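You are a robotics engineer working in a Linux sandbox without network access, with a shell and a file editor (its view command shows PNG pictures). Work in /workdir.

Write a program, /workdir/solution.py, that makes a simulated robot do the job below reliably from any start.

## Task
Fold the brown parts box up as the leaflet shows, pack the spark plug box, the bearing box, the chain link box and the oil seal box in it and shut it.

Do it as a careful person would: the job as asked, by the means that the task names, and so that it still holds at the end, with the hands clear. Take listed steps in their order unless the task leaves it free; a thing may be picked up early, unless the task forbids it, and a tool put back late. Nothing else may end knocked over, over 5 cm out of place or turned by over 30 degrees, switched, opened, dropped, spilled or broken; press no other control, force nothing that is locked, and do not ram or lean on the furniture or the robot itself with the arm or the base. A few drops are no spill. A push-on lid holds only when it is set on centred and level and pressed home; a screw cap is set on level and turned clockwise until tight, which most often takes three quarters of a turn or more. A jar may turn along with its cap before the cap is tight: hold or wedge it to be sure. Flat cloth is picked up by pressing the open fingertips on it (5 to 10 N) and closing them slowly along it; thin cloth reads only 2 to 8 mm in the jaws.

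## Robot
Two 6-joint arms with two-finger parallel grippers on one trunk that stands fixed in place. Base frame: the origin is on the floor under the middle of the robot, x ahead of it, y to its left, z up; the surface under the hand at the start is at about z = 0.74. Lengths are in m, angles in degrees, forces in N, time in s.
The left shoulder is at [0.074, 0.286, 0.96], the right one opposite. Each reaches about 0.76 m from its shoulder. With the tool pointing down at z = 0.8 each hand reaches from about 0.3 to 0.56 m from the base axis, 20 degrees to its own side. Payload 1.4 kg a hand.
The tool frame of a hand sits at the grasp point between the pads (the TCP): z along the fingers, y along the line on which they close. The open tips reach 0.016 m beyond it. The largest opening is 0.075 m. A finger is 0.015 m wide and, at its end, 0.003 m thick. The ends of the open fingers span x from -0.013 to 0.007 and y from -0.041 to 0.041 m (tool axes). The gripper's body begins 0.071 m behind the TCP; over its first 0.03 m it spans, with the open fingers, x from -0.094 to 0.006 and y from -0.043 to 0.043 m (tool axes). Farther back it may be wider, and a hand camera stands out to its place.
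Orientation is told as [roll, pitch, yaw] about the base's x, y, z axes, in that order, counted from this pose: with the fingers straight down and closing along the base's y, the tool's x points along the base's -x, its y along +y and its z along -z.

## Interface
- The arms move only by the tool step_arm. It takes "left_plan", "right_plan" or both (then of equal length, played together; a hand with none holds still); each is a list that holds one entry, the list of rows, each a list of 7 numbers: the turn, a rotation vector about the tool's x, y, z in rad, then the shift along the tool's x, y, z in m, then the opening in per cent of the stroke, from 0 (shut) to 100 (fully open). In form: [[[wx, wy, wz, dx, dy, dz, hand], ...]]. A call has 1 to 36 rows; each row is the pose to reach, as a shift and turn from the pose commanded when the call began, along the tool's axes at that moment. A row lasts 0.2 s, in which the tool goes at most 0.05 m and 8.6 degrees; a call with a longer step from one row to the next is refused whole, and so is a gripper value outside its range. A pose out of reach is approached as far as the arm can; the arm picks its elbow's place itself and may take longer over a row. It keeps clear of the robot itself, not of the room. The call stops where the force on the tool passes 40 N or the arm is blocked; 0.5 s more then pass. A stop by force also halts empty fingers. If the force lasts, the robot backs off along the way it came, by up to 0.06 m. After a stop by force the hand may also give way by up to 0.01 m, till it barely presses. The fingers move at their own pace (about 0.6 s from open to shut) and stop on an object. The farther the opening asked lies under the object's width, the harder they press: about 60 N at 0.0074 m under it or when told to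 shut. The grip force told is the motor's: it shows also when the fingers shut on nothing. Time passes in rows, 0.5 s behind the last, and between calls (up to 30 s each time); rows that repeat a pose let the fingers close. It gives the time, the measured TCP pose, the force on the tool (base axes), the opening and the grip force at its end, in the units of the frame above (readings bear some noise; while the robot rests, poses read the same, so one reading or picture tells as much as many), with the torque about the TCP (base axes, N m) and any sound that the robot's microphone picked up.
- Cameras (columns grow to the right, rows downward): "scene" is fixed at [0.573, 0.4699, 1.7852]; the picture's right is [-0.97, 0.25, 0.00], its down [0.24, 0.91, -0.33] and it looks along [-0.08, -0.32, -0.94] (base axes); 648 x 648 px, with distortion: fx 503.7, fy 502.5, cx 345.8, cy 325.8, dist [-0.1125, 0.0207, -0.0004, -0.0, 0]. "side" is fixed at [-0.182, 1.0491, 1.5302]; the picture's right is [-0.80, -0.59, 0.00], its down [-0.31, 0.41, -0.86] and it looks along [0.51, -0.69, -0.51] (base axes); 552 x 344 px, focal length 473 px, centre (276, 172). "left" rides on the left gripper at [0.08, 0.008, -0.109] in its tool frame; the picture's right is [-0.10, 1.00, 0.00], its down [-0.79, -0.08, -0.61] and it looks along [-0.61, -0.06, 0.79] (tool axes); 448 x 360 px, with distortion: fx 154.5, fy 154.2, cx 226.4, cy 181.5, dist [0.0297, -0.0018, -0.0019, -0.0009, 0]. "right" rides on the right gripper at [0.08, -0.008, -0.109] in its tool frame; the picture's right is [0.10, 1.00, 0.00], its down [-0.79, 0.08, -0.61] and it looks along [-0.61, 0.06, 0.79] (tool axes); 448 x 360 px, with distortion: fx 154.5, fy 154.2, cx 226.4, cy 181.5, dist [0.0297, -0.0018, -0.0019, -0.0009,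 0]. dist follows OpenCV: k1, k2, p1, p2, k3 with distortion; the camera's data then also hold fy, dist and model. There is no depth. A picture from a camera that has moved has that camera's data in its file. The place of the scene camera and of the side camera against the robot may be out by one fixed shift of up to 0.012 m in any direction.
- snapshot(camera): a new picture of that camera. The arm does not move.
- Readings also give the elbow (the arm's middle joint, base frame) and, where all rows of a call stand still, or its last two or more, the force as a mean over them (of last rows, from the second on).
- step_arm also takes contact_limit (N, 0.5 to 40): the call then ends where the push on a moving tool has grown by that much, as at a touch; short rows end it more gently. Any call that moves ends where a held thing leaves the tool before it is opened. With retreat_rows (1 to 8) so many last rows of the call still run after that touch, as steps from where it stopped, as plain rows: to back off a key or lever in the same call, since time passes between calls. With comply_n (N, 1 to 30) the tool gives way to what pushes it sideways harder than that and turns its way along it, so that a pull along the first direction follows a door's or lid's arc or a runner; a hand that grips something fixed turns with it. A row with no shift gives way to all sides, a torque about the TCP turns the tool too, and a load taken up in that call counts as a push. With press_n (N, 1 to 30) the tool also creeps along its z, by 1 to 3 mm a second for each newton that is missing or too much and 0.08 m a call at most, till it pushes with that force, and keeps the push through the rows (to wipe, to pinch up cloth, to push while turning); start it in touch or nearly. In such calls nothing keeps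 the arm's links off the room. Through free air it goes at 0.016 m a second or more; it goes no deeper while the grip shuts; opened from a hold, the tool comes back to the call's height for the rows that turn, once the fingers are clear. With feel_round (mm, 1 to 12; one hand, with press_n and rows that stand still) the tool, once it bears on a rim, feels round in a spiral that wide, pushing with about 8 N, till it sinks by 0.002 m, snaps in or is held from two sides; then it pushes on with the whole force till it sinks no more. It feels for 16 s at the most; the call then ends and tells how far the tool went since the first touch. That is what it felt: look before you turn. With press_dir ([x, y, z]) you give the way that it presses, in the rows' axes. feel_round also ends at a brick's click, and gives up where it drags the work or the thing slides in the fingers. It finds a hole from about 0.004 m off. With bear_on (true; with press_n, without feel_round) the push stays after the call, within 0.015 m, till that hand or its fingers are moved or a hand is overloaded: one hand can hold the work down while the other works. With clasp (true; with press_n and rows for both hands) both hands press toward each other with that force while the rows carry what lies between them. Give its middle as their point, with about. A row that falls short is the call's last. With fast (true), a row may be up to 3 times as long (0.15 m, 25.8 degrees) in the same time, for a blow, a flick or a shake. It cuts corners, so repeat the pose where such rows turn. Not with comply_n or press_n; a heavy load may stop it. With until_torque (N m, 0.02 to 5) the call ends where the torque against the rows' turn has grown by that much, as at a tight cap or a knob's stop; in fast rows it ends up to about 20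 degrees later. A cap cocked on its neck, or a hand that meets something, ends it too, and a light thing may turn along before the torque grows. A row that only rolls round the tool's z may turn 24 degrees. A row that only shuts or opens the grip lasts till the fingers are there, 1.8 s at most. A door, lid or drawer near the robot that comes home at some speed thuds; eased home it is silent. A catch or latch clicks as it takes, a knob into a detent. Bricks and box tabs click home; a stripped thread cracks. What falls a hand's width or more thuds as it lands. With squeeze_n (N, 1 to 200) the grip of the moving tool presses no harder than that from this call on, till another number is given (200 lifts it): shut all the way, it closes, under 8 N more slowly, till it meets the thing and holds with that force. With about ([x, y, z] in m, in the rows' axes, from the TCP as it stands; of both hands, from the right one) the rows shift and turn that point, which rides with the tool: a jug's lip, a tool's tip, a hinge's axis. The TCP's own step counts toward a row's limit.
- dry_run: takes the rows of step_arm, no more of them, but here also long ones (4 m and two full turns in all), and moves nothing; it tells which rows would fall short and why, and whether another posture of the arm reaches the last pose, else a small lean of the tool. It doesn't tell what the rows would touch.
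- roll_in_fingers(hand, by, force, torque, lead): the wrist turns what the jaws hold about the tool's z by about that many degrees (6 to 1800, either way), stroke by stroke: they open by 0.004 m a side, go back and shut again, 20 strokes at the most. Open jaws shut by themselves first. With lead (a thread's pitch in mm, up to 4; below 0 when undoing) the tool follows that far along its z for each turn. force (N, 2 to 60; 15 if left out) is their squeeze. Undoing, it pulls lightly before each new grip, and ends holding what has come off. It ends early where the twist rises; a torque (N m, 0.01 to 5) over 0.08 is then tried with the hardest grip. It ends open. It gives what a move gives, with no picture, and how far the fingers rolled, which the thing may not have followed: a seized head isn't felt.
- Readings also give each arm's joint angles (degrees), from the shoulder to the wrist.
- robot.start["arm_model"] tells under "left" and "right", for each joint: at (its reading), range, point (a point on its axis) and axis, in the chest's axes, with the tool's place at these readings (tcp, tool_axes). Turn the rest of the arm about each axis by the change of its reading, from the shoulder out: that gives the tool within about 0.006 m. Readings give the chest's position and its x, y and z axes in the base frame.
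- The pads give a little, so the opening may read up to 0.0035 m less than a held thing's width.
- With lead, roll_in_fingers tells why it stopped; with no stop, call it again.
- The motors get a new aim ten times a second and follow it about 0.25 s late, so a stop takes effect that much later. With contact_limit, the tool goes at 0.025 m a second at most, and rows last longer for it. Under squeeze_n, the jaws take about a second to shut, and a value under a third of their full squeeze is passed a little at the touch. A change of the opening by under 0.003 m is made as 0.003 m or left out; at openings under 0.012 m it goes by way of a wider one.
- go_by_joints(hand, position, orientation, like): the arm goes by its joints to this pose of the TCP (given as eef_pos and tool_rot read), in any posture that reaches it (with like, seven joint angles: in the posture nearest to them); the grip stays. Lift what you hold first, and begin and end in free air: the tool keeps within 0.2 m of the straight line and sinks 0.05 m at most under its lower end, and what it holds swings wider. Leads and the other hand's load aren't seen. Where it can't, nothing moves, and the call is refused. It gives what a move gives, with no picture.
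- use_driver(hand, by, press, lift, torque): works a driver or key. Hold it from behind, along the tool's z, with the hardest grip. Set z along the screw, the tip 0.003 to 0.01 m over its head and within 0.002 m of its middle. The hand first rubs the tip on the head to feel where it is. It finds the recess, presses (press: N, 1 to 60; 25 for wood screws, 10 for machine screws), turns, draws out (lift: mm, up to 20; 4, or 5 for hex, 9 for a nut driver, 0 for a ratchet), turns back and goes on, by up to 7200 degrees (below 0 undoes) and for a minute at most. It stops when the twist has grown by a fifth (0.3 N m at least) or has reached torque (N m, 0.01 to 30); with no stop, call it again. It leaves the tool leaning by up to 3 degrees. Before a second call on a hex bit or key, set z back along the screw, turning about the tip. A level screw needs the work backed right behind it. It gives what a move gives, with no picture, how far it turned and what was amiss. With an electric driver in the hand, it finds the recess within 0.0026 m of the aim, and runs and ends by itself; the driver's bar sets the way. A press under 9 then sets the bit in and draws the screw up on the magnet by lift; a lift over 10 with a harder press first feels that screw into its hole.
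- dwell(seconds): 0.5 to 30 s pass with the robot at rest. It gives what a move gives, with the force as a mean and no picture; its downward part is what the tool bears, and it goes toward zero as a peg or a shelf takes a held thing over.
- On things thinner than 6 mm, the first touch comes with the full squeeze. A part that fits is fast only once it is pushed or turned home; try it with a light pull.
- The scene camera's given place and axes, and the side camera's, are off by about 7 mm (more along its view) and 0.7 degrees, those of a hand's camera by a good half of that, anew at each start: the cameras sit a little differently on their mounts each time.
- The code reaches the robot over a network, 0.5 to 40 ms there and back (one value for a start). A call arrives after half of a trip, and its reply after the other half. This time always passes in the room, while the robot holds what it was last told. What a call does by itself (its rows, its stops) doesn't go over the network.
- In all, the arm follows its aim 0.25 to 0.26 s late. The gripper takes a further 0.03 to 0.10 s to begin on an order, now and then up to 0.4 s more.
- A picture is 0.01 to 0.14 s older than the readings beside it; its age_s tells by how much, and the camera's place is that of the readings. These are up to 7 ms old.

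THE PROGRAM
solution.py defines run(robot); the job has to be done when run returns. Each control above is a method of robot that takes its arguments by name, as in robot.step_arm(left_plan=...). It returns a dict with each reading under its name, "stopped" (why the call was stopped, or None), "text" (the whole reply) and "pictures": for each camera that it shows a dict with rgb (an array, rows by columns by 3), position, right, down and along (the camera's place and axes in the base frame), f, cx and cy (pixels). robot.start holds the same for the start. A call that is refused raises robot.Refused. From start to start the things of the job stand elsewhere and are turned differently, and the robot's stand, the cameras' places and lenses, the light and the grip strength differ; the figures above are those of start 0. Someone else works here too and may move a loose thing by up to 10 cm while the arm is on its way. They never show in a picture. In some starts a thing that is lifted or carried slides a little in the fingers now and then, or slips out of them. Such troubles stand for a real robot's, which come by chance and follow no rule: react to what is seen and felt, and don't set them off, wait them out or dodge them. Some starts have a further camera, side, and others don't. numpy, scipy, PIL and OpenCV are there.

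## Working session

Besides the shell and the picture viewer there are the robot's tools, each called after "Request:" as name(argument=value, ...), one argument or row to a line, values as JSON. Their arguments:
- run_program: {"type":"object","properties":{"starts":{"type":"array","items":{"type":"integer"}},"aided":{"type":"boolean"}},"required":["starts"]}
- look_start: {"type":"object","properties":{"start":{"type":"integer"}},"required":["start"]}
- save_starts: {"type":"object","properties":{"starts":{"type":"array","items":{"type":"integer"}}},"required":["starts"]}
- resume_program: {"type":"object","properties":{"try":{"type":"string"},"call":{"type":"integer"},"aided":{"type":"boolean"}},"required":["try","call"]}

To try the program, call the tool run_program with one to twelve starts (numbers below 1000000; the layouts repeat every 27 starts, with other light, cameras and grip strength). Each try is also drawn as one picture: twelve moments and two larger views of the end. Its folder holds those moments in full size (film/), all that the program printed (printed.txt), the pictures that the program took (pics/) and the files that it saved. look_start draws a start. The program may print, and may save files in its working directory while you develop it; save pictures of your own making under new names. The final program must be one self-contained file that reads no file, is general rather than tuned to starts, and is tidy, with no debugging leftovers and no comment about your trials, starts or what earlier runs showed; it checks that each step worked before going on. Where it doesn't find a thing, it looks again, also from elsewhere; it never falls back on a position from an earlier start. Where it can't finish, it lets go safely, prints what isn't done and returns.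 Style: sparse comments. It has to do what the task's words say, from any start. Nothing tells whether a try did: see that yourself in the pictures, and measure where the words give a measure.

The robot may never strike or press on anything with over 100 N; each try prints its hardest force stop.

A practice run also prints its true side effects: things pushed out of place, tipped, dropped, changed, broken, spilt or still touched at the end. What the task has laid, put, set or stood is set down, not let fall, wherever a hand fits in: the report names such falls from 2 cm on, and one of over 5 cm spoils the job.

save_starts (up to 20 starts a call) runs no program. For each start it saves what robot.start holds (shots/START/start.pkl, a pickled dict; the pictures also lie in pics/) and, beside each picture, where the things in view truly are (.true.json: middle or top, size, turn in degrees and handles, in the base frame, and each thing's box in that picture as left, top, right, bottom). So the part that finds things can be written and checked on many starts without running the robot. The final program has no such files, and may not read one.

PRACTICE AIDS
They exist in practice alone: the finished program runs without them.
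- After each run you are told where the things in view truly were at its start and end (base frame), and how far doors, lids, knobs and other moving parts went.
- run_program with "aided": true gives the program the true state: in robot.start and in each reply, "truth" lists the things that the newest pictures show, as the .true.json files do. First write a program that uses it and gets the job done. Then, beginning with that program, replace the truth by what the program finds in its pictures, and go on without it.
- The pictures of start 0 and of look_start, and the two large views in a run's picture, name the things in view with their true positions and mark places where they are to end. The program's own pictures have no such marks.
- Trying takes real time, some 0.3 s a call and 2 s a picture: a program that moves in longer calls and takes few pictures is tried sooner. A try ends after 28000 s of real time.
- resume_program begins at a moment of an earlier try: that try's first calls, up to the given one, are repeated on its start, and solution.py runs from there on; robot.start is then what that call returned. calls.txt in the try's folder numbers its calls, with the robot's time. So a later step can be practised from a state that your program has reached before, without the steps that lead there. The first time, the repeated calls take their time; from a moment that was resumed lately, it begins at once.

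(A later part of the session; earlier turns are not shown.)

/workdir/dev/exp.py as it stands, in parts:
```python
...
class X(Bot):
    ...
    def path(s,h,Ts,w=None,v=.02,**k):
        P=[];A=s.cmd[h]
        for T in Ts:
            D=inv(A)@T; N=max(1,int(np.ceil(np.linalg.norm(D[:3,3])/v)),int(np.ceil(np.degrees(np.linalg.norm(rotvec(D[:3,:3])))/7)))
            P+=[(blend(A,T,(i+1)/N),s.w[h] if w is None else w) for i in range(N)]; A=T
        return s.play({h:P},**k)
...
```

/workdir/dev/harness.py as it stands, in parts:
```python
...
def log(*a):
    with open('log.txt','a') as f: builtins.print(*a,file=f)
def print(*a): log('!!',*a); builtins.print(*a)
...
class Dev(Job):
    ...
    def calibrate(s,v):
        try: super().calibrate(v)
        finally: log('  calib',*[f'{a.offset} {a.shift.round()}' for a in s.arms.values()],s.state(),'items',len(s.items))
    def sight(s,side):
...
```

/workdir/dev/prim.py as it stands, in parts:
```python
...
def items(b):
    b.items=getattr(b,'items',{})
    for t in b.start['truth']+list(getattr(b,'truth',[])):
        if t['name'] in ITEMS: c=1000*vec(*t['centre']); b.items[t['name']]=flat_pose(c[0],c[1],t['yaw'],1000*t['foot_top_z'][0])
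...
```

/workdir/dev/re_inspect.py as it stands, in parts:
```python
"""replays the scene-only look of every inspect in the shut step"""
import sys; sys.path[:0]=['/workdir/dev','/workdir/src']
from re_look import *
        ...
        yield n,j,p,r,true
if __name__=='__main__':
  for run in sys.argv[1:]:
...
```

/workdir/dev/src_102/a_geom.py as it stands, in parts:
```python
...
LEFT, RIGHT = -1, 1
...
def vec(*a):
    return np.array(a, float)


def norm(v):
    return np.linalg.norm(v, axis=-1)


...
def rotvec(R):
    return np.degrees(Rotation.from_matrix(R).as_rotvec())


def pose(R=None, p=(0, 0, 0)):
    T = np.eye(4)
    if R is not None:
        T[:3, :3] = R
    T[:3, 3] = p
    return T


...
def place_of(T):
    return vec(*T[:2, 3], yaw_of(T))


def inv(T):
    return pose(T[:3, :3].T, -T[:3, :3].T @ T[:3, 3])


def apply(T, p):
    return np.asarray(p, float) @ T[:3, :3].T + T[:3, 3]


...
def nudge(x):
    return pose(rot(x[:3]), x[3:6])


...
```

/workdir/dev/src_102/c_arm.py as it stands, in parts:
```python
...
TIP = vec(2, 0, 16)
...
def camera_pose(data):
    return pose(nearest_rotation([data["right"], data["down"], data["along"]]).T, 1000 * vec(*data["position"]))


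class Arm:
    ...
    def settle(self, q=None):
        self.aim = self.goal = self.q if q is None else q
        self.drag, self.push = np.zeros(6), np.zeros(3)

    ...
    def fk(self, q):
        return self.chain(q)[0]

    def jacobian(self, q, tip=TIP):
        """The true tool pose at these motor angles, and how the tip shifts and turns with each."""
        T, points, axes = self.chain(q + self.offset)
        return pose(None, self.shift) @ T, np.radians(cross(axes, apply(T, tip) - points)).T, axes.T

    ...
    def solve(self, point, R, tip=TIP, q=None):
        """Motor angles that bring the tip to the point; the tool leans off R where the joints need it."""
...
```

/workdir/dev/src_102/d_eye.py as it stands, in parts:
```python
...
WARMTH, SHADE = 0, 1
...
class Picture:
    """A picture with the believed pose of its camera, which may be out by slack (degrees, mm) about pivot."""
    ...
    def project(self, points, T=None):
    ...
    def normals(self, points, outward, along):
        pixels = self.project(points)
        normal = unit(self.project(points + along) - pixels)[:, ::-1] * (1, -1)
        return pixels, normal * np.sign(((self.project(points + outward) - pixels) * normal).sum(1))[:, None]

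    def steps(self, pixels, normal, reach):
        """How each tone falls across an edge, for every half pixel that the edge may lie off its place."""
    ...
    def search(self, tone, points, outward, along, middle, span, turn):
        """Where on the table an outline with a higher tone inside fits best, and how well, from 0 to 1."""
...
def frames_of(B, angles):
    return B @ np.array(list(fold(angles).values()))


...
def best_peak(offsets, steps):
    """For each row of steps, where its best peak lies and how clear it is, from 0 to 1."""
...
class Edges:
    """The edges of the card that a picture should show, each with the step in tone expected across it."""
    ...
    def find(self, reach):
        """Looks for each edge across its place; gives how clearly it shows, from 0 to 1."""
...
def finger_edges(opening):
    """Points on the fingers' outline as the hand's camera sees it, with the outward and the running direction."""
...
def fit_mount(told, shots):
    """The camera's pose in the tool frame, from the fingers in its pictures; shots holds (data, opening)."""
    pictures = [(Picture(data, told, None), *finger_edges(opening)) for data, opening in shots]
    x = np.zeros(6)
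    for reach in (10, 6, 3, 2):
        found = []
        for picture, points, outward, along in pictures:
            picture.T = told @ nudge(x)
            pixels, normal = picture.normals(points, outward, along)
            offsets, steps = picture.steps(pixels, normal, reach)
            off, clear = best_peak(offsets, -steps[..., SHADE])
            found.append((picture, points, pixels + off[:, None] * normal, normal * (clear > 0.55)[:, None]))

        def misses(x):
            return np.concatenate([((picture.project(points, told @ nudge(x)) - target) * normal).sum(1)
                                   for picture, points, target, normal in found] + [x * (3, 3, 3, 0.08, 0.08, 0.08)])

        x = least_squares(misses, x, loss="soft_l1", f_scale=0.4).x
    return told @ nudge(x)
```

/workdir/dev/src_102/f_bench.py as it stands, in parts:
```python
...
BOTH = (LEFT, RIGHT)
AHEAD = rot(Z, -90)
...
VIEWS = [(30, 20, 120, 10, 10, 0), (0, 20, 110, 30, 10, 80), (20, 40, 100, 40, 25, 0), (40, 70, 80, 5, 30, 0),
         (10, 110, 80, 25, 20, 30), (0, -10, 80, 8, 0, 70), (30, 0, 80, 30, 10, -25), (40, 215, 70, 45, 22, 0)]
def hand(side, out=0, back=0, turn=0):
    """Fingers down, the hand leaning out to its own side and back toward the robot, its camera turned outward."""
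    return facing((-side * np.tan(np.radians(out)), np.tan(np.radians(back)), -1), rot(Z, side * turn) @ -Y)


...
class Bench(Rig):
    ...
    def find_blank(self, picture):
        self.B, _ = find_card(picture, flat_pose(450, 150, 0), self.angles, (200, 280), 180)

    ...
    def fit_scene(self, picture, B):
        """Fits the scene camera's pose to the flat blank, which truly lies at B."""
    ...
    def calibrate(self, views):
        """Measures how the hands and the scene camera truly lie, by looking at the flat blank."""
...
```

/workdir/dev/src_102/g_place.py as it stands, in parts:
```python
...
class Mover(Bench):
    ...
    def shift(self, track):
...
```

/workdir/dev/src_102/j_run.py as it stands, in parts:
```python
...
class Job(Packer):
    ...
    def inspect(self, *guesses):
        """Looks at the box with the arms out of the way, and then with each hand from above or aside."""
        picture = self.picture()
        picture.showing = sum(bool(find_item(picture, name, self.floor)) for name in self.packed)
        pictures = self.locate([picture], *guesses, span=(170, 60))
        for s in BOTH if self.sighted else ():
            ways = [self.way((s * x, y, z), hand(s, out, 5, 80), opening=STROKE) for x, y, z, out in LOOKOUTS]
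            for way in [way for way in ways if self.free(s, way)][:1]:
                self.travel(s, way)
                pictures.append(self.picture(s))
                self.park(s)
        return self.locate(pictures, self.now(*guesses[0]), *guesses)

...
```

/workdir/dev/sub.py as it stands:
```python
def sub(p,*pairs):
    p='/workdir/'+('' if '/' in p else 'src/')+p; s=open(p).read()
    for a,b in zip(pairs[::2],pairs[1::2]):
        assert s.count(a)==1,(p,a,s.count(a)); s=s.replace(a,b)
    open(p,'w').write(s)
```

```bash
cd /workdir && cat > dev/re_cal.py <<'E'
import sys,glob,re,json,pickle,os,io
sys.path.insert(0,os.environ.get('SRC','/workdir/src'))
from j_run import *
np.set_printoptions(precision=1,suppress=True,linewidth=200)
def load(f):
    d=json.load(open(f[:-4]+'.json')); d['rgb']=cv2.imread(f)[...,::-1].copy(); d['n']=os.path.basename(f)[:-4]; return d
def blocks(run):
    fs=[f for f in sorted(glob.glob(f'/workdir/runs/{run}/pics/*.png')) if '000_' not in f and 'side' not in f]
    code=''.join(re.search(r'_(\w)\w+\.png',os.path.basename(f))[1] for f in fs)
    return [(fs[m.start()-1],fs[m.start(1):m.end(1)],fs[m.start(2):m.end(2)],fs[m.end()]) for m in re.finditer(r'(?<=s)(l{2,})(r{2,})(?=s)',code)],fs[0]
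class Mock(Job):
    class robot: pass
    def __init__(s,run):
        s.robot.start=pickle.load(open(f'/workdir/shots/{run.split("start")[1]}/start.pkl','rb')); s.out=[]
        super().__init__(s.robot)
    def park(s,*sides,**k):
        for j in sides: a=s.arms[j]; a.q=a.solve(vec(240,-j*350,950),AHEAD@hand(j,0,0,20))[0]; a.settle()
    def free(s,j,way): return bool(s.queue[j])
    def travel(s,j,way):
        a=s.arms[j]; s.cur=load(s.queue[j].pop(0)); T=camera_pose(s.cur)@inv(a.told_mount)
        o,sh=a.offset,a.shift; a.offset,a.shift=np.zeros(6),np.zeros(3); a.low-=4; a.high+=4
        a.q,m,e=a.solve(apply(T,TIP),T[:3,:3]); a.q,m,e=a.solve(apply(T,TIP),T[:3,:3],TIP,a.q); a.offset,a.shift=o,sh; a.low+=4; a.high-=4; a.width=75.2; a.settle()
        if m>1 or e>0.7: s.out.append(f'  ik {m:.1f} {e:.1f}')
    def call(s,c,camera): return {'pictures':{camera:load(s.scenes.pop(0)) if camera=='scene' else s.cur}}
    def picture(s,side=None,data=None):
        s.lastpic=super().picture(side,data); return s.lastpic
    def sight(s,side,*k):
        r=super().sight(side,*k); p=s.lastpic
        c=Edges(p,frames_of(s.B,s.angles)).find(2)
        s.log.append((side,s.arms[side].q,inv(s.B)@p.T,f'{p.data["n"]:10s} {"ok" if r else "--"} n={len(c):3d} clear={c.mean():.2f} change {p.change.round().astype(int)}',p))
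        return r
    def block(s,b,views):
        s.scenes=[b[0],b[3]]; s.queue={LEFT:list(b[1]),RIGHT:list(b[2])}; s.log=[]
        try: s.calibrate(views); ok='ok'
        except Failed as e: ok='FAILED'
        res=[]
        for j,q,cam,t,p in s.log:
            a=s.arms[j]; E=inv(pose(None,a.shift)@a.fk(q+a.offset))@s.B@cam@inv(a.mount)
            p.T=pose(None,a.shift)@a.fk(q+a.offset)@a.mount; c=Edges(p,frames_of(s.B,s.angles)).find(2)
            res.append((norm(rotvec(E[:3,:3])),norm(apply(E,TIP)-TIP),' ok ' in t,c.mean()))
            s.out.append(f'   {t:75s} res {res[-1][0]:.1f}deg {res[-1][1]:.0f}mm   final clear {c.mean():.2f}')
        tips=[]
        for j,a in s.arms.items():
            q=a.solve(vec(430,100-j*60,760),AHEAD@hand(j,20,10))[0]; tips.append(apply(a.jacobian(q)[0],TIP)-apply(a.fk(q),TIP))
        s.out.append(f'  calib {ok} '+' '.join(f'{a.offset} {a.shift.round()}' for a in s.arms.values())+f' tips {tips[0].round()} {tips[1].round()} box {place_of(s.B)}')
        return ok,res,tips
def replay(run):
    bs,first=blocks(run); j=Mock(run); R=[]
    for i,b in enumerate(bs):
        j.park(*BOTH); short=len(b[1])<4 and len(b[2])<4
        j.scenes=[b[0]]; p=j.picture(); j.find_blank(p)
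        if short: j.fit_scene(p,j.B)
        R.append(j.block(b,VIEWS[:3] if short else VIEWS))
    return run,j.out,R
if __name__=='__main__':
    from multiprocessing import Pool
    runs=[os.path.basename(d) for a in sys.argv[1:] for d in sorted(glob.glob(f'/workdir/runs/{a}*'))]
    out=Pool(os.cpu_count()).map(replay,runs,1); pickle.dump(out,open(os.environ.get('OUT','/tmp/cal.pkl'),'wb'))
    for run,o,R in out: print(run); print('\n'.join(o))
E
nproc; time OMP_NUM_THREADS=1 OPENBLAS_NUM_THREADS=1 python dev/re_cal.py 104_start155 105_start155 104_start151
```

```text
2
104_start155
   007_left   ok n= 99 clear=0.63 change [  0  -1  -1  -7 -13  -3]             res 0.5deg 2mm   final clear 0.64
   010_left   ok n= 99 clear=0.66 change [ 1 -1  1 -1 -5  0]                   res 0.6deg 2mm   final clear 0.64
   012_left   -- n= 79 clear=0.64 change [ 0  0  0 -1  1  1]                   res 0.8deg 2mm   final clear 0.60
   016_right  ok n=123 clear=0.59 change [-1 -2  0 -3  2  6]                   res 2.5deg 5mm   final clear 0.25
   019_right  ok n=151 clear=0.59 change [ 0  1 -1  5 -1  0]                   res 2.7deg 13mm   final clear 0.15
   021_right  ok n=117 clear=0.58 change [ 0  0  0 -5  0 -1]                   res 2.8deg 5mm   final clear 0.13
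  calib ok [ 0.9 -0.8  0.6 -0.6  0.9 -0.8] [-2.  0.  0.] [ 1.5  0.2  1.5 -2.4  4.7 -3.6] [-2. -4. 24.] tips [-3. -3.  2.] [-1. -7. 11.] box [473.7 200.5  -6. ]
   102_left   ok n= 97 clear=0.66 change [ 0  0  0  1  1 -1]                   res 0.5deg 2mm   final clear 0.63
   104_left   ok n=115 clear=0.64 change [ 0  0  0 -1  3  0]                   res 0.6deg 1mm   final clear 0.57
   107_left   ok n= 96 clear=0.64 change [ 0  0  0  0 -3  1]                   res 0.9deg 3mm   final clear 0.54
   109_left   ok n=105 clear=0.64 change [ 0  0  0  0  0 -2]                   res 1.2deg 3mm   final clear 0.09
   111_left   ok n=111 clear=0.64 change [ 0  0  1  0 -2 -2]                   res 1.0deg 2mm   final clear 0.45
   113_left   ok n= 87 clear=0.58 change [ 0  0  0  0 -3 -1]                   res 0.9deg 4mm   final clear 0.38
   116_left   ok n= 84 clear=0.59 change [ 0 -1  0 -1  0  0]                   res 0.7deg 4mm   final clear 0.25
   118_left   ok n= 81 clear=0.64 change [ 0  0  0 -1 -1 -2]                   res 1.2deg 3mm   final clear 0.36
   122_right  ok n=125 clear=0.62 change [-6 -2  4 13  1 14]                   res 0.5deg 9mm   final clear 0.22
   124_right  ok n=151 clear=0.58 change [  0   0  -1 -14   4   0]             res 1.1deg 18mm   final clear 0.19
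   126_right  ok n=116 clear=0.62 change [-1  0  1  4 -1  3]                   res 1.1deg 14mm   final clear 0.37
   129_right  -- n=155 clear=0.25 change [ -3   1   1 -30 -52 -13]             res 13.0deg 31mm   final clear 0.03
   131_right  ok n=172 clear=0.50 change [ -6  10   3 -51  30 -17]             res 1.4deg 7mm   final clear 0.12
   133_right  -- n=199 clear=0.18 change [  4   2   3 -38 -15  16]             res 4.5deg 69mm   final clear 0.14
   135_right  ok n=131 clear=0.56 change [ -1   0   0  28 -32 -47]             res 1.9deg 35mm   final clear 0.03
   138_right  ok n=122 clear=0.63 change [ 0 -2 -1 20 -8 33]                   res 0.5deg 16mm   final clear 0.05
  calib ok [ 1.6  0.4 -0.4 -2.   1.2  2. ] [-14. -14.   2.] [  0.4 -15.    5.2  10.    1.4  -2.6] [ 42.  10. -91.] tips [ -6. -24.   0.] [ 15. -14.  -8.] box [445.7 134.4 -84.4]
105_start155
   007_left   ok n= 99 clear=0.64 change [  0  -1  -1  -7 -12  -3]             res 0.6deg 2mm   final clear 0.63
   010_left   ok n=100 clear=0.66 change [ 1  0  1  0 -3 -1]                   res 0.6deg 2mm   final clear 0.63
   012_left   -- n= 80 clear=0.64 change [ 0  0 -1 -1  0  1]                   res 1.1deg 1mm   final clear 0.42
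   016_right  ok n=123 clear=0.58 change [-1 -2  0 -2  1  5]                   res 2.3deg 5mm   final clear 0.20
   019_right  ok n=150 clear=0.59 change [ 0  1 -1  3 -1  0]                   res 2.7deg 13mm   final clear 0.11
   021_right  ok n=116 clear=0.57 change [ 0  0  0 -5  0  0]                   res 2.6deg 5mm   final clear 0.13
  calib ok [ 0.7 -0.8  0.6 -0.4  0.8 -1. ] [-2.  1.  0.] [ 1.8  0.7  2.  -3.5  5.  -2.9] [-2. -6. 32.] tips [-3. -0.  2.] [-3. -8. 13.] box [473.4 201.7  -6.2]
   151_left   ok n=108 clear=0.65 change [0 0 0 2 0 0]                         res 0.1deg 2mm   final clear 0.61
   153_left   ok n=114 clear=0.63 change [ 0  0  0 -4  2  0]                   res 0.4deg 2mm   final clear 0.60
   155_left   ok n= 97 clear=0.64 change [ 0 -1  0  1 -2  0]                   res 0.4deg 2mm   final clear 0.57
   158_left   ok n=107 clear=0.64 change [ 0  1  0 -1  0 -2]                   res 0.6deg 1mm   final clear 0.60
   160_left   ok n=105 clear=0.64 change [ 0  0  0  0 -2 -2]                   res 0.3deg 2mm   final clear 0.61
   162_left   ok n= 86 clear=0.58 change [ 0  0  0  0 -3 -1]                   res 0.3deg 1mm   final clear 0.57
   164_left   ok n= 83 clear=0.59 change [ 0 -1  0 -2  0 -1]                   res 0.8deg 2mm   final clear 0.56
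   167_left   -- n= 71 clear=0.63 change [ 0 -1  1 -2  0 -1]                   res 1.1deg 2mm   final clear 0.61
   170_right  ok n=134 clear=0.63 change [-6 -3  4 10  2 16]                   res 1.3deg 2mm   final clear 0.36
   172_right  ok n=171 clear=0.58 change [ -2   1  -1 -33  11   0]             res 1.8deg 22mm   final clear 0.06
   175_right  ok n=120 clear=0.60 change [-1  0  1  4 -1  6]                   res 1.8deg 2mm   final clear 0.14
   177_right  ok n=117 clear=0.62 change [-1  0  0  5 -2  1]                   res 1.3deg 4mm   final clear 0.26
   179_right  ok n=123 clear=0.60 change [ 0  0  0 -4  7  5]                   res 0.4deg 7mm   final clear 0.29
   181_right  ok n=157 clear=0.56 change [  1   1   0 -19   9  -5]             res 1.8deg 20mm   final clear 0.05
   183_right  ok n=126 clear=0.60 change [-2  0 -1 -1 -4 -3]                   res 2.4deg 4mm   final clear 0.06
   186_right  ok n= 91 clear=0.65 change [-1 -1 -1  4 -7  7]                   res 1.5deg 7mm   final clear 0.21
  calib ok [ 1.6 -0.5  0.7 -1.6  0.8  0.3] [-2.  4.  1.] [ 0.7  1.  -0.9 -3.   2.7  0.5] [ 2. -3. -0.] tips [-2. -5.  1.] [15.  4. -5.] box [447.1 161.5 -81.9]
104_start151
   007_left   ok n=137 clear=0.63 change [ 2  1 -2 -7 17  5]                   res 0.3deg 2mm   final clear 0.63
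   010_left   ok n=117 clear=0.65 change [ 1  0  0 -1 -3 -1]                   res 0.4deg 1mm   final clear 0.63
   012_left   ok n= 97 clear=0.65 change [ 0  0  0 -2 -2  1]                   res 0.2deg 1mm   final clear 0.65
   016_right  ok n=126 clear=0.59 change [  0   0  -1 -10   9  -1]             res 0.5deg 1mm   final clear 0.56
   019_right  ok n=140 clear=0.55 change [ 0  1  0  2 -3 -3]                   res 0.5deg 3mm   final clear 0.40
   021_right  ok n= 98 clear=0.63 change [ 0 -1  0 -3  0  1]                   res 0.3deg 1mm   final clear 0.62
  calib ok [-0.1 -0.6  2.1  0.1  2.2 -1.2] [ 4. -2.  5.] [-0.1 -0.9  2.1 -0.4 -0.   0.1] [-2.  4.  2.] tips [-7.  8. -1.] [-9. -1. -0.] box [ 447.5  247.4 -171.7]
   081_left   ok n=123 clear=0.66 change [ 0  0  0 -2 -2  0]                   res 0.3deg 1mm   final clear 0.62
   084_left   ok n=142 clear=0.61 change [ 0  0  1 -1  0 -2]                   res 0.6deg 2mm   final clear 0.31
   086_left   ok n=107 clear=0.65 change [ 0 -1  0 -1  1  1]                   res 0.2deg 1mm   final clear 0.65
   088_left   ok n=116 clear=0.66 change [ 0  0  0  1 -1  1]                   res 0.5deg 1mm   final clear 0.61
   091_left   ok n=104 clear=0.66 change [0 0 0 1 0 0]                         res 0.4deg 2mm   final clear 0.65
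   093_left   ok n=132 clear=0.59 change [-1  0  0  1 -2 -2]                   res 0.5deg 2mm   final clear 0.43
   096_left   ok n=122 clear=0.64 change [ 0  0  0  0  0 -1]                   res 0.4deg 1mm   final clear 0.61
   098_left   ok n= 96 clear=0.66 change [ 0  0  0 -3  1 -1]                   res 0.3deg 1mm   final clear 0.65
   102_right  ok n=131 clear=0.63 change [ 0  0  0 -6  1  0]                   res 0.3deg 1mm   final clear 0.60
   105_right  ok n=108 clear=0.55 change [-1  0 -1  0  0 -1]                   res 0.9deg 1mm   final clear 0.50
   107_right  ok n=102 clear=0.61 change [ 0  0  1  0 -1 -1]                   res 0.5deg 1mm   final clear 0.56
   109_right  ok n=112 clear=0.62 change [1 0 0 2 0 1]                         res 0.7deg 2mm   final clear 0.50
   112_right  ok n= 94 clear=0.63 change [ 0  0  0 -2  1 -1]                   res 0.4deg 1mm   final clear 0.62
   114_right  ok n=100 clear=0.55 change [ 0  0 -1  0  3 -3]                   res 0.6deg 3mm   final clear 0.45
   116_right  ok n= 81 clear=0.62 change [ 0  0  0  0 -1  0]                   res 0.4deg 1mm   final clear 0.54
   119_right  -- n= 60 clear=0.62 change [ 0  0  0  1 -3  0]                   res 0.6deg 3mm   final clear 0.40
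  calib ok [ 0.5  0.3  0.4  0.5  2.3 -0.9] [0. 1. 3.] [ 0.6 -0.3  0.8 -0.3  0.7  1.1] [-1. -1. -0.] tips [-5.  6. -4.] [-5.  1. -2.] box [ 464.9  116.7 -111.8]
real	0m28.674s
user	0m39.936s
sys	0m1.360s
```

```bash
cd /workdir && cat > dev/re_mount.py <<'E'
from re_cal import *
def quality(T,shots):
    c=[]
    for data,o in shots:
        p=Picture(data,T,None); pts,out,al=finger_edges(o); px,n=p.normals(pts,out,al); offs,st=p.steps(px,n,2); off,cl=best_peak(offs,-st[...,SHADE]); c.append(cl)
    return np.mean(np.concatenate(c)>0.55)
def draw(T,data,o,told):
    im=cv2.resize(data['rgb'][120:300,60:390,::-1],None,fx=2.5,fy=2.5,interpolation=cv2.INTER_CUBIC)
    for M,col in ((told,(255,0,0)),(T,(0,255,0))):
        for u in Picture(data,M,None).project(finger_edges(o)[0]): cv2.circle(im,tuple(((u-(60,120)+.5)*2.5).astype(int).tolist()),1,col,-1)
    return im
if __name__=='__main__':
    ims=[]
    runs=[os.path.basename(d) for a in sys.argv[1:] for d in sorted(glob.glob(f'/workdir/runs/{a}*'))]
    for run in runs:
        st=pickle.load(open(f'/workdir/shots/{run.split("start")[1]}/start.pkl','rb')); bs,_=blocks(run)
        for j in BOTH:
            a=Arm(st,j); o=f'{run} {a.name:5s}'
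            for b,k in ((bs[0],1),(bs[0],3),(bs[-1],6)):
                shots=[(load(f),75.2) for f in b[1+(j>0)][:k]]; T=fit_mount(a.told_mount,shots); D=inv(a.told_mount)@T; q=quality(T,shots)
                o+=f' | {rotvec(D[:3,:3])} {D[:3,3]} {q:.2f}'
            print(o)
            if q<0.6 or len(runs)<3: ims.append(draw(T,*shots[0],a.told_mount))
    if ims: ims+=[ims[0]*0]*(len(ims)%2); cv2.imwrite('/tmp/m.png',np.vstack([np.hstack(ims[i:i+2]) for i in range(0,len(ims),2)]))
E
cd dev && OMP_NUM_THREADS=1 python re_mount.py 100_ 102_ 104_
```

```text
100_start124 left  | [0.  0.1 0.2] [ 3.9 -2.  -1. ] 1.00 | [0.1 0.2 0.2] [ 3.6 -1.9 -1. ] 0.98 | [0.1 0.3 0.1] [ 3.3 -1.8 -1.2] 0.95
100_start124 right | [0.  0.1 0. ] [ 0.9 -2.4  0.8] 1.00 | [0.1 0.1 0. ] [ 0.8 -2.2  0.7] 0.99 | [0.1 0.1 0. ] [ 0.6 -2.2  0.8] 0.97
100_start125 left  | [-0.   0.1  0.3] [ 3.   4.1 -7.1] 1.00 | [-0.1  0.   0.4] [ 3.1  4.1 -7.2] 0.96 | [-0.1  0.1  0.4] [ 3.   4.1 -7.3] 0.96
100_start125 right | [ 0.1 -0.   0. ] [ 3.8 -3.5  4.3] 0.94 | [0.3 0.  0. ] [ 3.7 -3.1  4.2] 0.97 | [0.3 0.1 0.1] [ 3.6 -3.1  4.2] 0.94
100_start126 left  | [-0.   0.1  0.3] [ 1.2  1.3 -3. ] 1.00 | [-0.   0.3  0.3] [ 0.7  1.3 -3.1] 0.96 | [0.  0.4 0.3] [ 0.5  1.3 -3.2] 0.98
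100_start126 right | [-0.1 -0.  -0.2] [3.5 1.2 2.1] 1.00 | [-0.1  0.  -0.3] [3.4 1.1 2.2] 1.00 | [-0.1  0.  -0.3] [3.4 1.1 1.8] 0.95
100_start127 left  | [0.2 0.1 0.6] [ 0.4 -2.  16.8] 0.95 | [0.5 0.1 0.6] [ 0.3 -1.3 16.7] 0.97 | [0.6 0.1 0.6] [ 0.3 -1.3 16.7] 0.95
100_start127 right | [-0.2  0.1  0.1] [ 5.6 -1.1 -5.8] 1.00 | [-0.5  0.3  0.1] [ 5.2 -1.8 -5.7] 0.99 | [-0.4  0.3  0.2] [ 5.4 -1.6 -6.9] 0.95
100_start128 left  | [ 0.1 -0.   0.1] [ 1.4 -6.5 -7. ] 0.99 | [ 0.5 -0.   0. ] [ 1.4 -5.8 -6.9] 0.96 | [ 0.6 -0.  -0.1] [ 1.4 -5.5 -7.3] 0.99
100_start128 right | [-0.   0.2  0.1] [ 3.8 -6.  -2.7] 1.00 | [0.  0.5 0. ] [ 3.  -5.9 -2.7] 0.99 | [-0.   0.5  0.1] [ 3.1 -6.  -2.6] 0.97
100_start129 left  | [-0.1  0.1  0.6] [ 1.9  1.3 -1. ] 1.00 | [-0.2  0.1  0.7] [ 1.9  1.  -1. ] 0.98 | [-0.2  0.   0.7] [ 2.1  1.  -1. ] 0.98
100_start129 right | [0.  0.  0.3] [-2.1  2.9 -2. ] 0.94 | [0.  0.1 0.5] [-2.1  2.9 -2.1] 0.96 | [-0.   0.2  0.6] [-2.3  2.9 -2.8] 0.96
100_start130 left  | [0.  0.1 0.2] [ 0.1 -3.9 -6.3] 1.00 | [-0.   0.3  0.1] [-0.4 -4.  -6.3] 0.98 | [0.  0.4 0.1] [-0.8 -3.9 -6.3] 0.98
100_start130 right | [0.  0.1 0.1] [ 1.9 -3.4 -5.3] 0.94 | [0.1 0.4 0.1] [ 1.1 -3.2 -5.4] 0.97 | [0.2 0.4 0.2] [ 1.2 -3.  -5.4] 0.94
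100_start131 left  | [-0.   0.1  0.2] [0.4 1.8 0. ] 0.96 | [-0.   0.1  0.2] [0.2 1.9 0. ] 0.96 | [-0.1  0.2  0.2] [ 0.1  1.8 -0.7] 0.98
100_start131 right | [ 0.2  0.  -0.1] [ 1.4 -1.7 -5.6] 1.00 | [ 0.4  0.  -0.2] [ 1.3 -1.  -5.7] 0.93 | [ 0.6  0.  -0.2] [ 1.3 -0.7 -5.8] 0.94
100_start132 left  | [-0.1  0.1  0.3] [-0.9 -0.4  7.8] 0.94 | [-0.2  0.   0.3] [-0.9 -0.5  7.6] 0.96 | [-0.2 -0.   0.4] [-0.8 -0.7  7.4] 0.95
100_start132 right | [0.1 0.1 0.1] [ 3.  -3.6 -3.6] 0.91 | [0.3 0.2 0.1] [ 2.8 -3.1 -3.8] 0.96 | [0.2 0.4 0. ] [ 2.2 -3.  -5.1] 0.95
100_start133 left  | [0. 0. 0.] [ 0.2  2.7 -4.2] 0.95 | [0.  0.1 0. ] [ 0.1  2.7 -4.3] 0.97 | [0.1 0.1 0.1] [ 0.1  2.8 -4.2] 0.97
100_start133 right | [ 0.1  0.1 -0. ] [ 1.2 -0.  -0.4] 0.99 | [ 0.4  0.3 -0. ] [ 0.7  0.8 -0.4] 0.99 | [ 0.6  0.3 -0. ] [ 0.5  1.  -0.7] 0.95
100_start134 left  | [-0.1  0.   0. ] [ 3.5 -1.5 -3.7] 1.00 | [-0.2  0.1  0. ] [ 3.4 -1.6 -3.8] 0.96 | [-0.2  0.1  0. ] [ 3.3 -1.7 -3.8] 0.98
100_start134 right | [ 0.2 -0.2 -0.2] [-0.  -3.9  1.8] 0.94 | [ 0.2 -0.1 -0.3] [-0.4 -3.8  1.8] 0.97 | [ 0.6 -0.  -0.3] [-0.6 -3.   1.6] 0.93
100_start135 left  | [0.1 0.1 0.5] [-2.9  0.6 -6.6] 1.00 | [0.3 0.2 0.5] [-3.3  1.1 -6.9] 0.97 | [0.5 0.3 0.5] [-3.5  1.4 -6.9] 0.98
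100_start135 right | [-0.   0.1  0. ] [ 3.1 -2.7  0.1] 1.00 | [0.  0.1 0.1] [ 3.  -2.7  0.1] 0.96 | [0.  0.1 0.1] [ 3.1 -2.6 -0.5] 0.94
102_start136 left  | [-0.   0.  -0.1] [ 3.5 -0.3 -8. ] 0.98 | [-0.   0.  -0.2] [ 3.5 -0.2 -8.1] 0.98 | [ 0.1  0.3 -0.3] [ 2.7 -0.  -8.5] 0.98
102_start136 right | [-0.   0.  -0.1] [ 3.2 -2.5 -2.2] 1.00 | [ 0.   0.1 -0.1] [ 3.  -2.5 -2.2] 0.99 | [ 0.1  0.  -0. ] [ 3.2 -2.4 -2.2] 0.94
102_start137 left  | [0.1 0.  0.1] [2.  0.  8.1] 1.00 | [0.2 0.  0.2] [2.  0.2 8.1] 0.99 | [0.2 0.  0.2] [2.1 0.2 8.1] 0.98
102_start137 right | [ 0. -0.  0.] [-3.4  4.  -5.9] 0.96 | [0.  0.  0.1] [-3.4  4.  -5.8] 0.91 | [ 0.1 -0.   0.1] [-3.3  4.1 -5.9] 0.97
102_start138 left  | [0.  0.1 0.4] [-2.1 -0.7 -1.5] 0.98 | [0.  0.5 0.4] [-3.  -0.6 -1.6] 0.96 | [0.1 0.3 0.5] [-2.6 -0.4 -1.6] 0.96
102_start138 right | [-0.  0. -0.] [ 0.8 -0.4 -2.4] 0.90 | [0.  0.1 0.1] [ 0.5 -0.3 -2.5] 0.93 | [0.  0.2 0. ] [ 0.4 -0.2 -2.5] 0.93
102_start139 left  | [-0.1 -0.  -0.1] [-0.6  1.2  4.7] 0.99 | [-0.2 -0.1 -0.1] [-0.6  1.2  4.6] 0.98 | [-0.3 -0.  -0.1] [-0.7  1.   4.5] 0.96
102_start139 right | [0.  0.1 0.1] [-6.  -3.5  5.8] 0.99 | [0.3 0.2 0.2] [-6.4 -2.9  5.7] 0.97 | [0.3 0.4 0.2] [-6.9 -2.9  5.5] 0.93
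102_start140 left  | [-0.1  0.1  0.3] [-3.9  3.1 -1.9] 0.98 | [-0.3  0.1  0.4] [-4.   2.7 -1.9] 0.98 | [-0.4  0.2  0.4] [-4.   2.7 -2.7] 0.96
102_start140 right | [-0. -0. -0.] [2.8 2.  2.3] 0.82 | [-0.1 -0.   0. ] [2.9 1.9 2.3] 0.91 | [-0.2 -0.   0. ] [2.8 1.8 2.3] 0.95
102_start141 left  | [0.2 0.  0.1] [-1.4 -1.4 -4. ] 1.00 | [0.4 0.  0.2] [-1.4 -0.8 -4.1] 0.96 | [0.4 0.  0.1] [-1.4 -0.9 -4.1] 0.96
102_start141 right | [0.1 0.  0.1] [2.5 0.4 1.1] 0.96 | [ 0.4 -0.   0.2] [2.7 0.9 1.2] 0.93 | [ 0.4 -0.1  0.2] [2.8 0.9 1.2] 0.95
102_start142 left  | [0.4 0.1 0.3] [-1.4 -4.8  4.4] 0.98 | [0.5 0.1 0.4] [-1.4 -4.5  4.3] 0.96 | [0.6 0.  0.4] [-1.3 -4.3  4.2] 0.97
102_start142 right | [-0.   0.  -0.1] [ 1.9 -1.3 -7.9] 0.98 | [-0.   0.1 -0.1] [ 1.8 -1.2 -7.9] 0.98 | [-0.   0.2 -0.2] [ 1.5 -1.3 -7.9] 0.96
102_start143 left  | [0.  0.  0.4] [ 0.2  1.5 -2.5] 1.00 | [0.1 0.  0.5] [ 0.2  1.6 -2.6] 0.95 | [ 0.1 -0.   0.5] [ 0.4  1.7 -2.5] 0.95
102_start143 right | [ 0.1 -0.  -0.1] [ 3.1 -1.7 -1.9] 0.89 | [ 0.   0.  -0.2] [ 2.9 -1.8 -2. ] 0.96 | [ 0.   0.1 -0.2] [ 2.8 -1.8 -2. ] 0.92
102_start144 left  | [0.1 0.1 0.4] [-0.1 -4.6 -8.4] 1.00 | [0.4 0.3 0.3] [-0.7 -3.9 -8.6] 0.97 | [0.4 0.2 0.3] [-0.5 -3.9 -9.1] 1.00
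102_start144 right | [-0.1  0.   0. ] [ 5.9 -3.2  9.4] 0.96 | [-0.1  0.1  0.1] [ 5.8 -3.1  9.3] 0.98 | [-0.1  0.2  0. ] [ 5.6 -3.1  9. ] 0.95
102_start145 left  | [0.1 0.  0.1] [-2.7  2.7 -4.4] 1.00 | [0.2 0.1 0.1] [-2.8  3.1 -4.4] 0.99 | [0.2 0.1 0.2] [-2.8  3.1 -4.4] 0.96
102_start145 right | [-0.  -0.1 -0.5] [ 0.5 -1.2  8.4] 0.95 | [-0.  -0.1 -0.6] [ 0.5 -1.1  8.3] 0.93 | [-0.1 -0.2 -0.5] [ 0.7 -1.1  7.8] 0.95
102_start146 left  | [0. 0. 0.] [-0.3 -0.8 -2.7] 1.00 | [ 0.1  0.  -0. ] [-0.3 -0.5 -3. ] 1.00 | [ 0.2  0.  -0. ] [-0.3 -0.4 -2.9] 0.96
102_start146 right | [ 0.1 -0.1 -0.2] [-3.2  1.3 -1.4] 0.96 | [ 0.1 -0.  -0.2] [-3.3  1.4 -1.5] 0.98 | [ 0.1 -0.1 -0.2] [-3.3  1.5 -2.2] 0.94
102_start147 left  | [ 0.2 -0.   0.1] [-2.3  2.  -2.2] 1.00 | [ 0.3 -0.   0. ] [-2.3  2.5 -2.3] 0.96 | [ 0.3 -0.1  0.1] [-2.2  2.4 -3. ] 0.94
102_start147 right | [ 0.1 -0.1 -0. ] [ 0.3 -1.3  0.3] 0.93 | [ 0.2 -0.  -0. ] [ 0.3 -1.2  0.2] 0.98 | [ 0.2  0.  -0.1] [ 0.2 -0.9 -0.3] 0.96
104_start148 left  | [-0.   0.   0.1] [-1.2  1.   3.5] 0.98 | [-0.   0.   0.2] [-1.2  1.1  3.5] 0.98 | [0.  0.  0.2] [-1.2  1.2  3.1] 0.98
104_start148 right | [-0.1  0.  -0.1] [ 6.1 -2.8  4.1] 1.00 | [-0.1  0.  -0.1] [ 6.1 -2.9  4.1] 1.00 | [-0.2  0.1 -0.2] [ 6.  -3.1  4. ] 0.99
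104_start149 left  | [0.  0.  0.1] [-1.2  1.   3.6] 1.00 | [0.  0.1 0.1] [-1.3  1.1  3.6] 0.99 | [0.1 0.  0.1] [-1.2  1.1  3.6] 0.98
104_start149 right | [ 0.  -0.  -0.5] [-0.5 -1.5  0. ] 1.00 | [ 0.1 -0.1 -0.5] [-0.3 -1.4  0.1] 0.99 | [ 0.1 -0.2 -0.5] [-0.  -1.3  0. ] 0.96
104_start150 left  | [-0.   0.2  0.5] [ 3.3  0.  -2.5] 0.99 | [-0.1  0.4  0.5] [ 2.6  0.  -2.6] 0.97 | [-0.   0.5  0.5] [ 2.4  0.  -2.6] 0.97
104_start150 right | [ 0.1 -0.  -0.1] [ 1.5 -1.9  0.1] 1.00 | [ 0.1 -0.1 -0.1] [ 1.5 -1.8  0.1] 1.00 | [ 0.2 -0.1 -0.1] [ 1.7 -1.7  0.1] 0.99
104_start151 left  | [-0.   0.3  0.2] [ 1.6  0.8 -7.7] 1.00 | [0.1 0.2 0.4] [ 1.9  0.9 -7.6] 0.95 | [0.1 0.3 0.4] [ 1.8  1.  -8.1] 0.98
104_start151 right | [ 0.   0.1 -0. ] [ 5.3 -1.9  2.5] 1.00 | [0.1 0.1 0. ] [ 5.1 -1.7  2.4] 1.00 | [ 0.2  0.2 -0. ] [ 4.8 -1.6  2.2] 0.97
104_start152 left  | [-0.1 -0.   0.1] [ 1.8  0.2 -2.1] 0.98 | [-0.2 -0.   0.1] [ 1.9 -0.  -2.3] 0.95 | [-0.3  0.   0.1] [ 1.8  0.1 -3. ] 0.96
104_start152 right | [-0.  -0.  -0.1] [ 1.5 -1.1  7.2] 0.95 | [-0.   0.1 -0.2] [ 1.2 -1.1  7. ] 0.96 | [-0.1  0.2 -0.2] [ 1.  -1.2  7. ] 0.94
104_start153 left  | [0.1 0.1 0.1] [ 0.1 -0.6  9. ] 1.00 | [0.2 0.1 0. ] [ 0.1 -0.4  8.9] 0.94 | [0.2 0.1 0. ] [ 0.1 -0.3  8.5] 0.97
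104_start153 right | [-0.  -0.1 -0.4] [ 1.2  0.5 -3. ] 1.00 | [-0.1 -0.1 -0.5] [ 1.3  0.4 -2.9] 1.00 | [-0.1 -0.2 -0.4] [ 1.5  0.4 -2.8] 0.96
104_start154 left  | [ 0.  -0.1 -0. ] [-1.6 -0.7 -7. ] 1.00 | [ 0.1 -0.2 -0. ] [-1.1 -0.4 -7.2] 1.00 | [ 0.1 -0.2  0.1] [-1.2 -0.5 -7.7] 0.94
104_start154 right | [-0.   0.1  0.2] [ 3.8  0.1 -1.8] 1.00 | [-0.   0.1  0.2] [ 3.7  0.  -1.8] 1.00 | [0.  0.1 0.2] [ 3.7  0.1 -1.8] 0.96
104_start155 left  | [ 0.1 -0.  -0.1] [ 1.7 -1.5  7.4] 1.00 | [ 0.3  0.  -0.1] [ 1.6 -1.1  7.3] 0.95 | [ 0.4  0.  -0.1] [ 1.5 -1.   7.3] 0.99
104_start155 right | [-0.   0.  -0.2] [10.8  5.5 -0.7] 0.98 | [0.  0.  6.3] [  1.9 -11.4   0.3] 0.30 | [0.3 0.2 3.1] [  2.2  -2.4 -11.6] 0.26
104_start156 left  | [0.1 0.  0.3] [ 4.7 -2.4  2.2] 0.99 | [0.4 0.  0.3] [ 4.8 -1.8  2.1] 0.96 | [0.6 0.  0.2] [ 4.7 -1.6  2.2] 0.95
104_start156 right | [ 0.  -0.  -0.2] [-2.3 -3.8 -0.1] 0.94 | [ 0.1 -0.1 -0.1] [-2.2 -3.6 -0.1] 0.96 | [ 0.2 -0.  -0.2] [-2.3 -3.5 -0.1] 0.97
104_start157 left  | [0.1 0.1 0.2] [ 0.5  0.5 -4.7] 0.98 | [ 0.1 -0.   0.4] [ 0.8  0.6 -4.9] 0.96 | [ 0.1 -0.   0.4] [ 0.8  0.8 -4.9] 0.95
104_start157 right | [ 0.1 -0.1 -0.3] [-0.5 -2.9 17.8] 0.91 | [ 0.1 -0.1 -0.4] [-0.5 -2.7 17.7] 0.95 | [ 0.1 -0.1 -0.4] [-0.6 -2.7 17.6] 0.93
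104_start171 left  | [-0.1  0.   0. ] [-2.4 -0.1 -1.2] 1.00 | [-0.1  0.1 -0.1] [-2.6 -0.1 -1.3] 0.96 | [-0.1  0.1 -0.1] [-2.6 -0.2 -1.3] 0.99
104_start171 right | [ 0.  -0.  -0.1] [ 1.1  0.3 -7.5] 0.98 | [ 0.1 -0.  -0.1] [ 1.1  0.5 -7.7] 0.99 | [ 0.  -0.  -0.1] [ 1.   0.5 -7.7] 0.96
104_start172 left  | [-0.1  0.1  0.9] [1.4 1.4 3.4] 1.00 | [-0.2  0.2  0.9] [1.2 1.1 3.3] 0.98 | [-0.3  0.2  0.9] [1.2 1.1 2.9] 0.97
104_start172 right | [ 0.1  0.  -0. ] [ 1.2 -0.3  4.4] 0.93 | [0.3 0.  0. ] [1.2 0.1 4.3] 0.94 | [0.4 0.1 0. ] [1.1 0.3 4.4] 0.95
```

View /tmp/m.png

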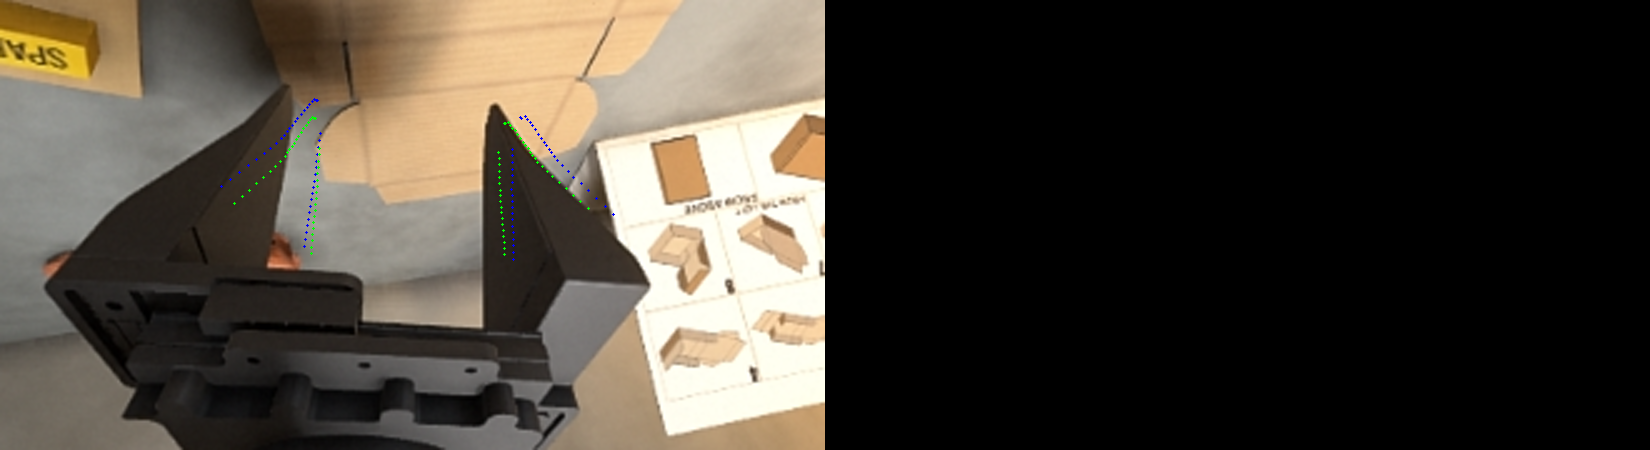

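```bash
cd /workdir && PYTHONPATH=dev python - <<'E'
from sub import sub
sub('d_eye.py',
'''    x = np.zeros(6)
    for reach in (10, 6, 3, 2):
        found = []
        for picture, points, outward, along in pictures:
            picture.T = told @ nudge(x)
            pixels, normal = picture.normals(points, outward, along)
            offsets, steps = picture.steps(pixels, normal, reach)
            off, clear = best_peak(offsets, -steps[..., SHADE])
            found.append((picture, points, pixels + off[:, None] * normal, normal * (clear > 0.55)[:, None]))

        def misses(x):
            return np.concatenate([((picture.project(points, told @ nudge(x)) - target) * normal).sum(1)
                                   for picture, points, target, normal in found] + [x * (3, 3, 3, 0.08, 0.08, 0.08)])

        x = least_squares(misses, x, loss="soft_l1", f_scale=0.4).x
    return told @ nudge(x)
''',
'''
    def seek(x, reach):
        for picture, points, outward, along in pictures:
            picture.T = told @ nudge(x)
            pixels, normal = picture.normals(points, outward, along)
            offsets, steps = picture.steps(pixels, normal, reach)
            off, clear = best_peak(offsets, -steps[..., SHADE])
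            yield picture, points, pixels + off[:, None] * normal, normal, clear

    def misses(x, found):
        return np.concatenate([((picture.project(points, told @ nudge(x)) - target) * normal).sum(1) * (clear > 0.55)
                               for picture, points, target, normal, clear in found] + [x * (3, 3, 3, 0.08, 0.08, 0.08)])

    shifts = itertools.product(range(-20, 21, 4), range(-20, 21, 4), (-14, 0, 14))
    x = max((vec(0, 0, 0, *shift) for shift in shifts), key=lambda x: sum(clear.sum() for *_, clear in seek(x, 4)))
    for reach in (6, 4, 3, 2):
        x = least_squares(misses, x, loss="soft_l1", f_scale=0.4, args=[list(seek(x, reach))]).x
    return told @ nudge(x)
''')
E
cd dev && time OMP_NUM_THREADS=1 python re_mount.py 100_ 102_ 104_ > /tmp/mount.txt; grep '155\|127\|157' /tmp/mount.txt; grep -o '\] [01]\.[0-9][0-9]' /tmp/mount.txt | sort | uniq -c | head -8
```

```text
100_start127 left  | [0.2 0.1 0.6] [ 0.4 -2.  16.8] 0.95 | [0.5 0.1 0.6] [ 0.3 -1.3 16.7] 0.97 | [0.5 0.1 0.6] [ 0.3 -1.3 16.7] 0.95
100_start127 right | [-0.2  0.1  0.1] [ 5.6 -1.1 -5.8] 1.00 | [-0.5  0.3  0.1] [ 5.2 -1.8 -5.7] 0.99 | [-0.4  0.2  0.2] [ 5.5 -1.6 -6.9] 0.96
104_start155 left  | [ 0.1 -0.  -0.1] [ 1.7 -1.5  7.4] 1.00 | [ 0.3  0.  -0.1] [ 1.6 -1.1  7.3] 0.95 | [ 0.4  0.  -0.1] [ 1.5 -1.   7.3] 0.99
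104_start155 right | [-0.   0.  -0.2] [10.8  5.5 -0.7] 0.98 | [-0.1  0.1 -0.3] [10.6  5.4 -0.7] 0.97 | [-0.1  0.3 -0.4] [10.2  5.3 -0.7] 0.98
104_start157 left  | [0.1 0.1 0.2] [ 0.5  0.5 -4.7] 0.98 | [ 0.1 -0.   0.4] [ 0.8  0.6 -4.9] 0.96 | [ 0.1 -0.   0.4] [ 0.9  0.8 -4.9] 0.95
104_start157 right | [ 0.1 -0.1 -0.3] [-0.6 -2.9 17.8] 0.91 | [ 0.1 -0.1 -0.4] [-0.6 -2.7 17.7] 0.95 | [ 0.1 -0.1 -0.4] [-0.5 -2.7 17.6] 0.93
      1 ] 0.82
      1 ] 0.89
      1 ] 0.90
      4 ] 0.91
      1 ] 0.92
     10 ] 0.93
     17 ] 0.94
     22 ] 0.95
real	2m37.917s
user	2m30.765s
sys	0m1.497s
```

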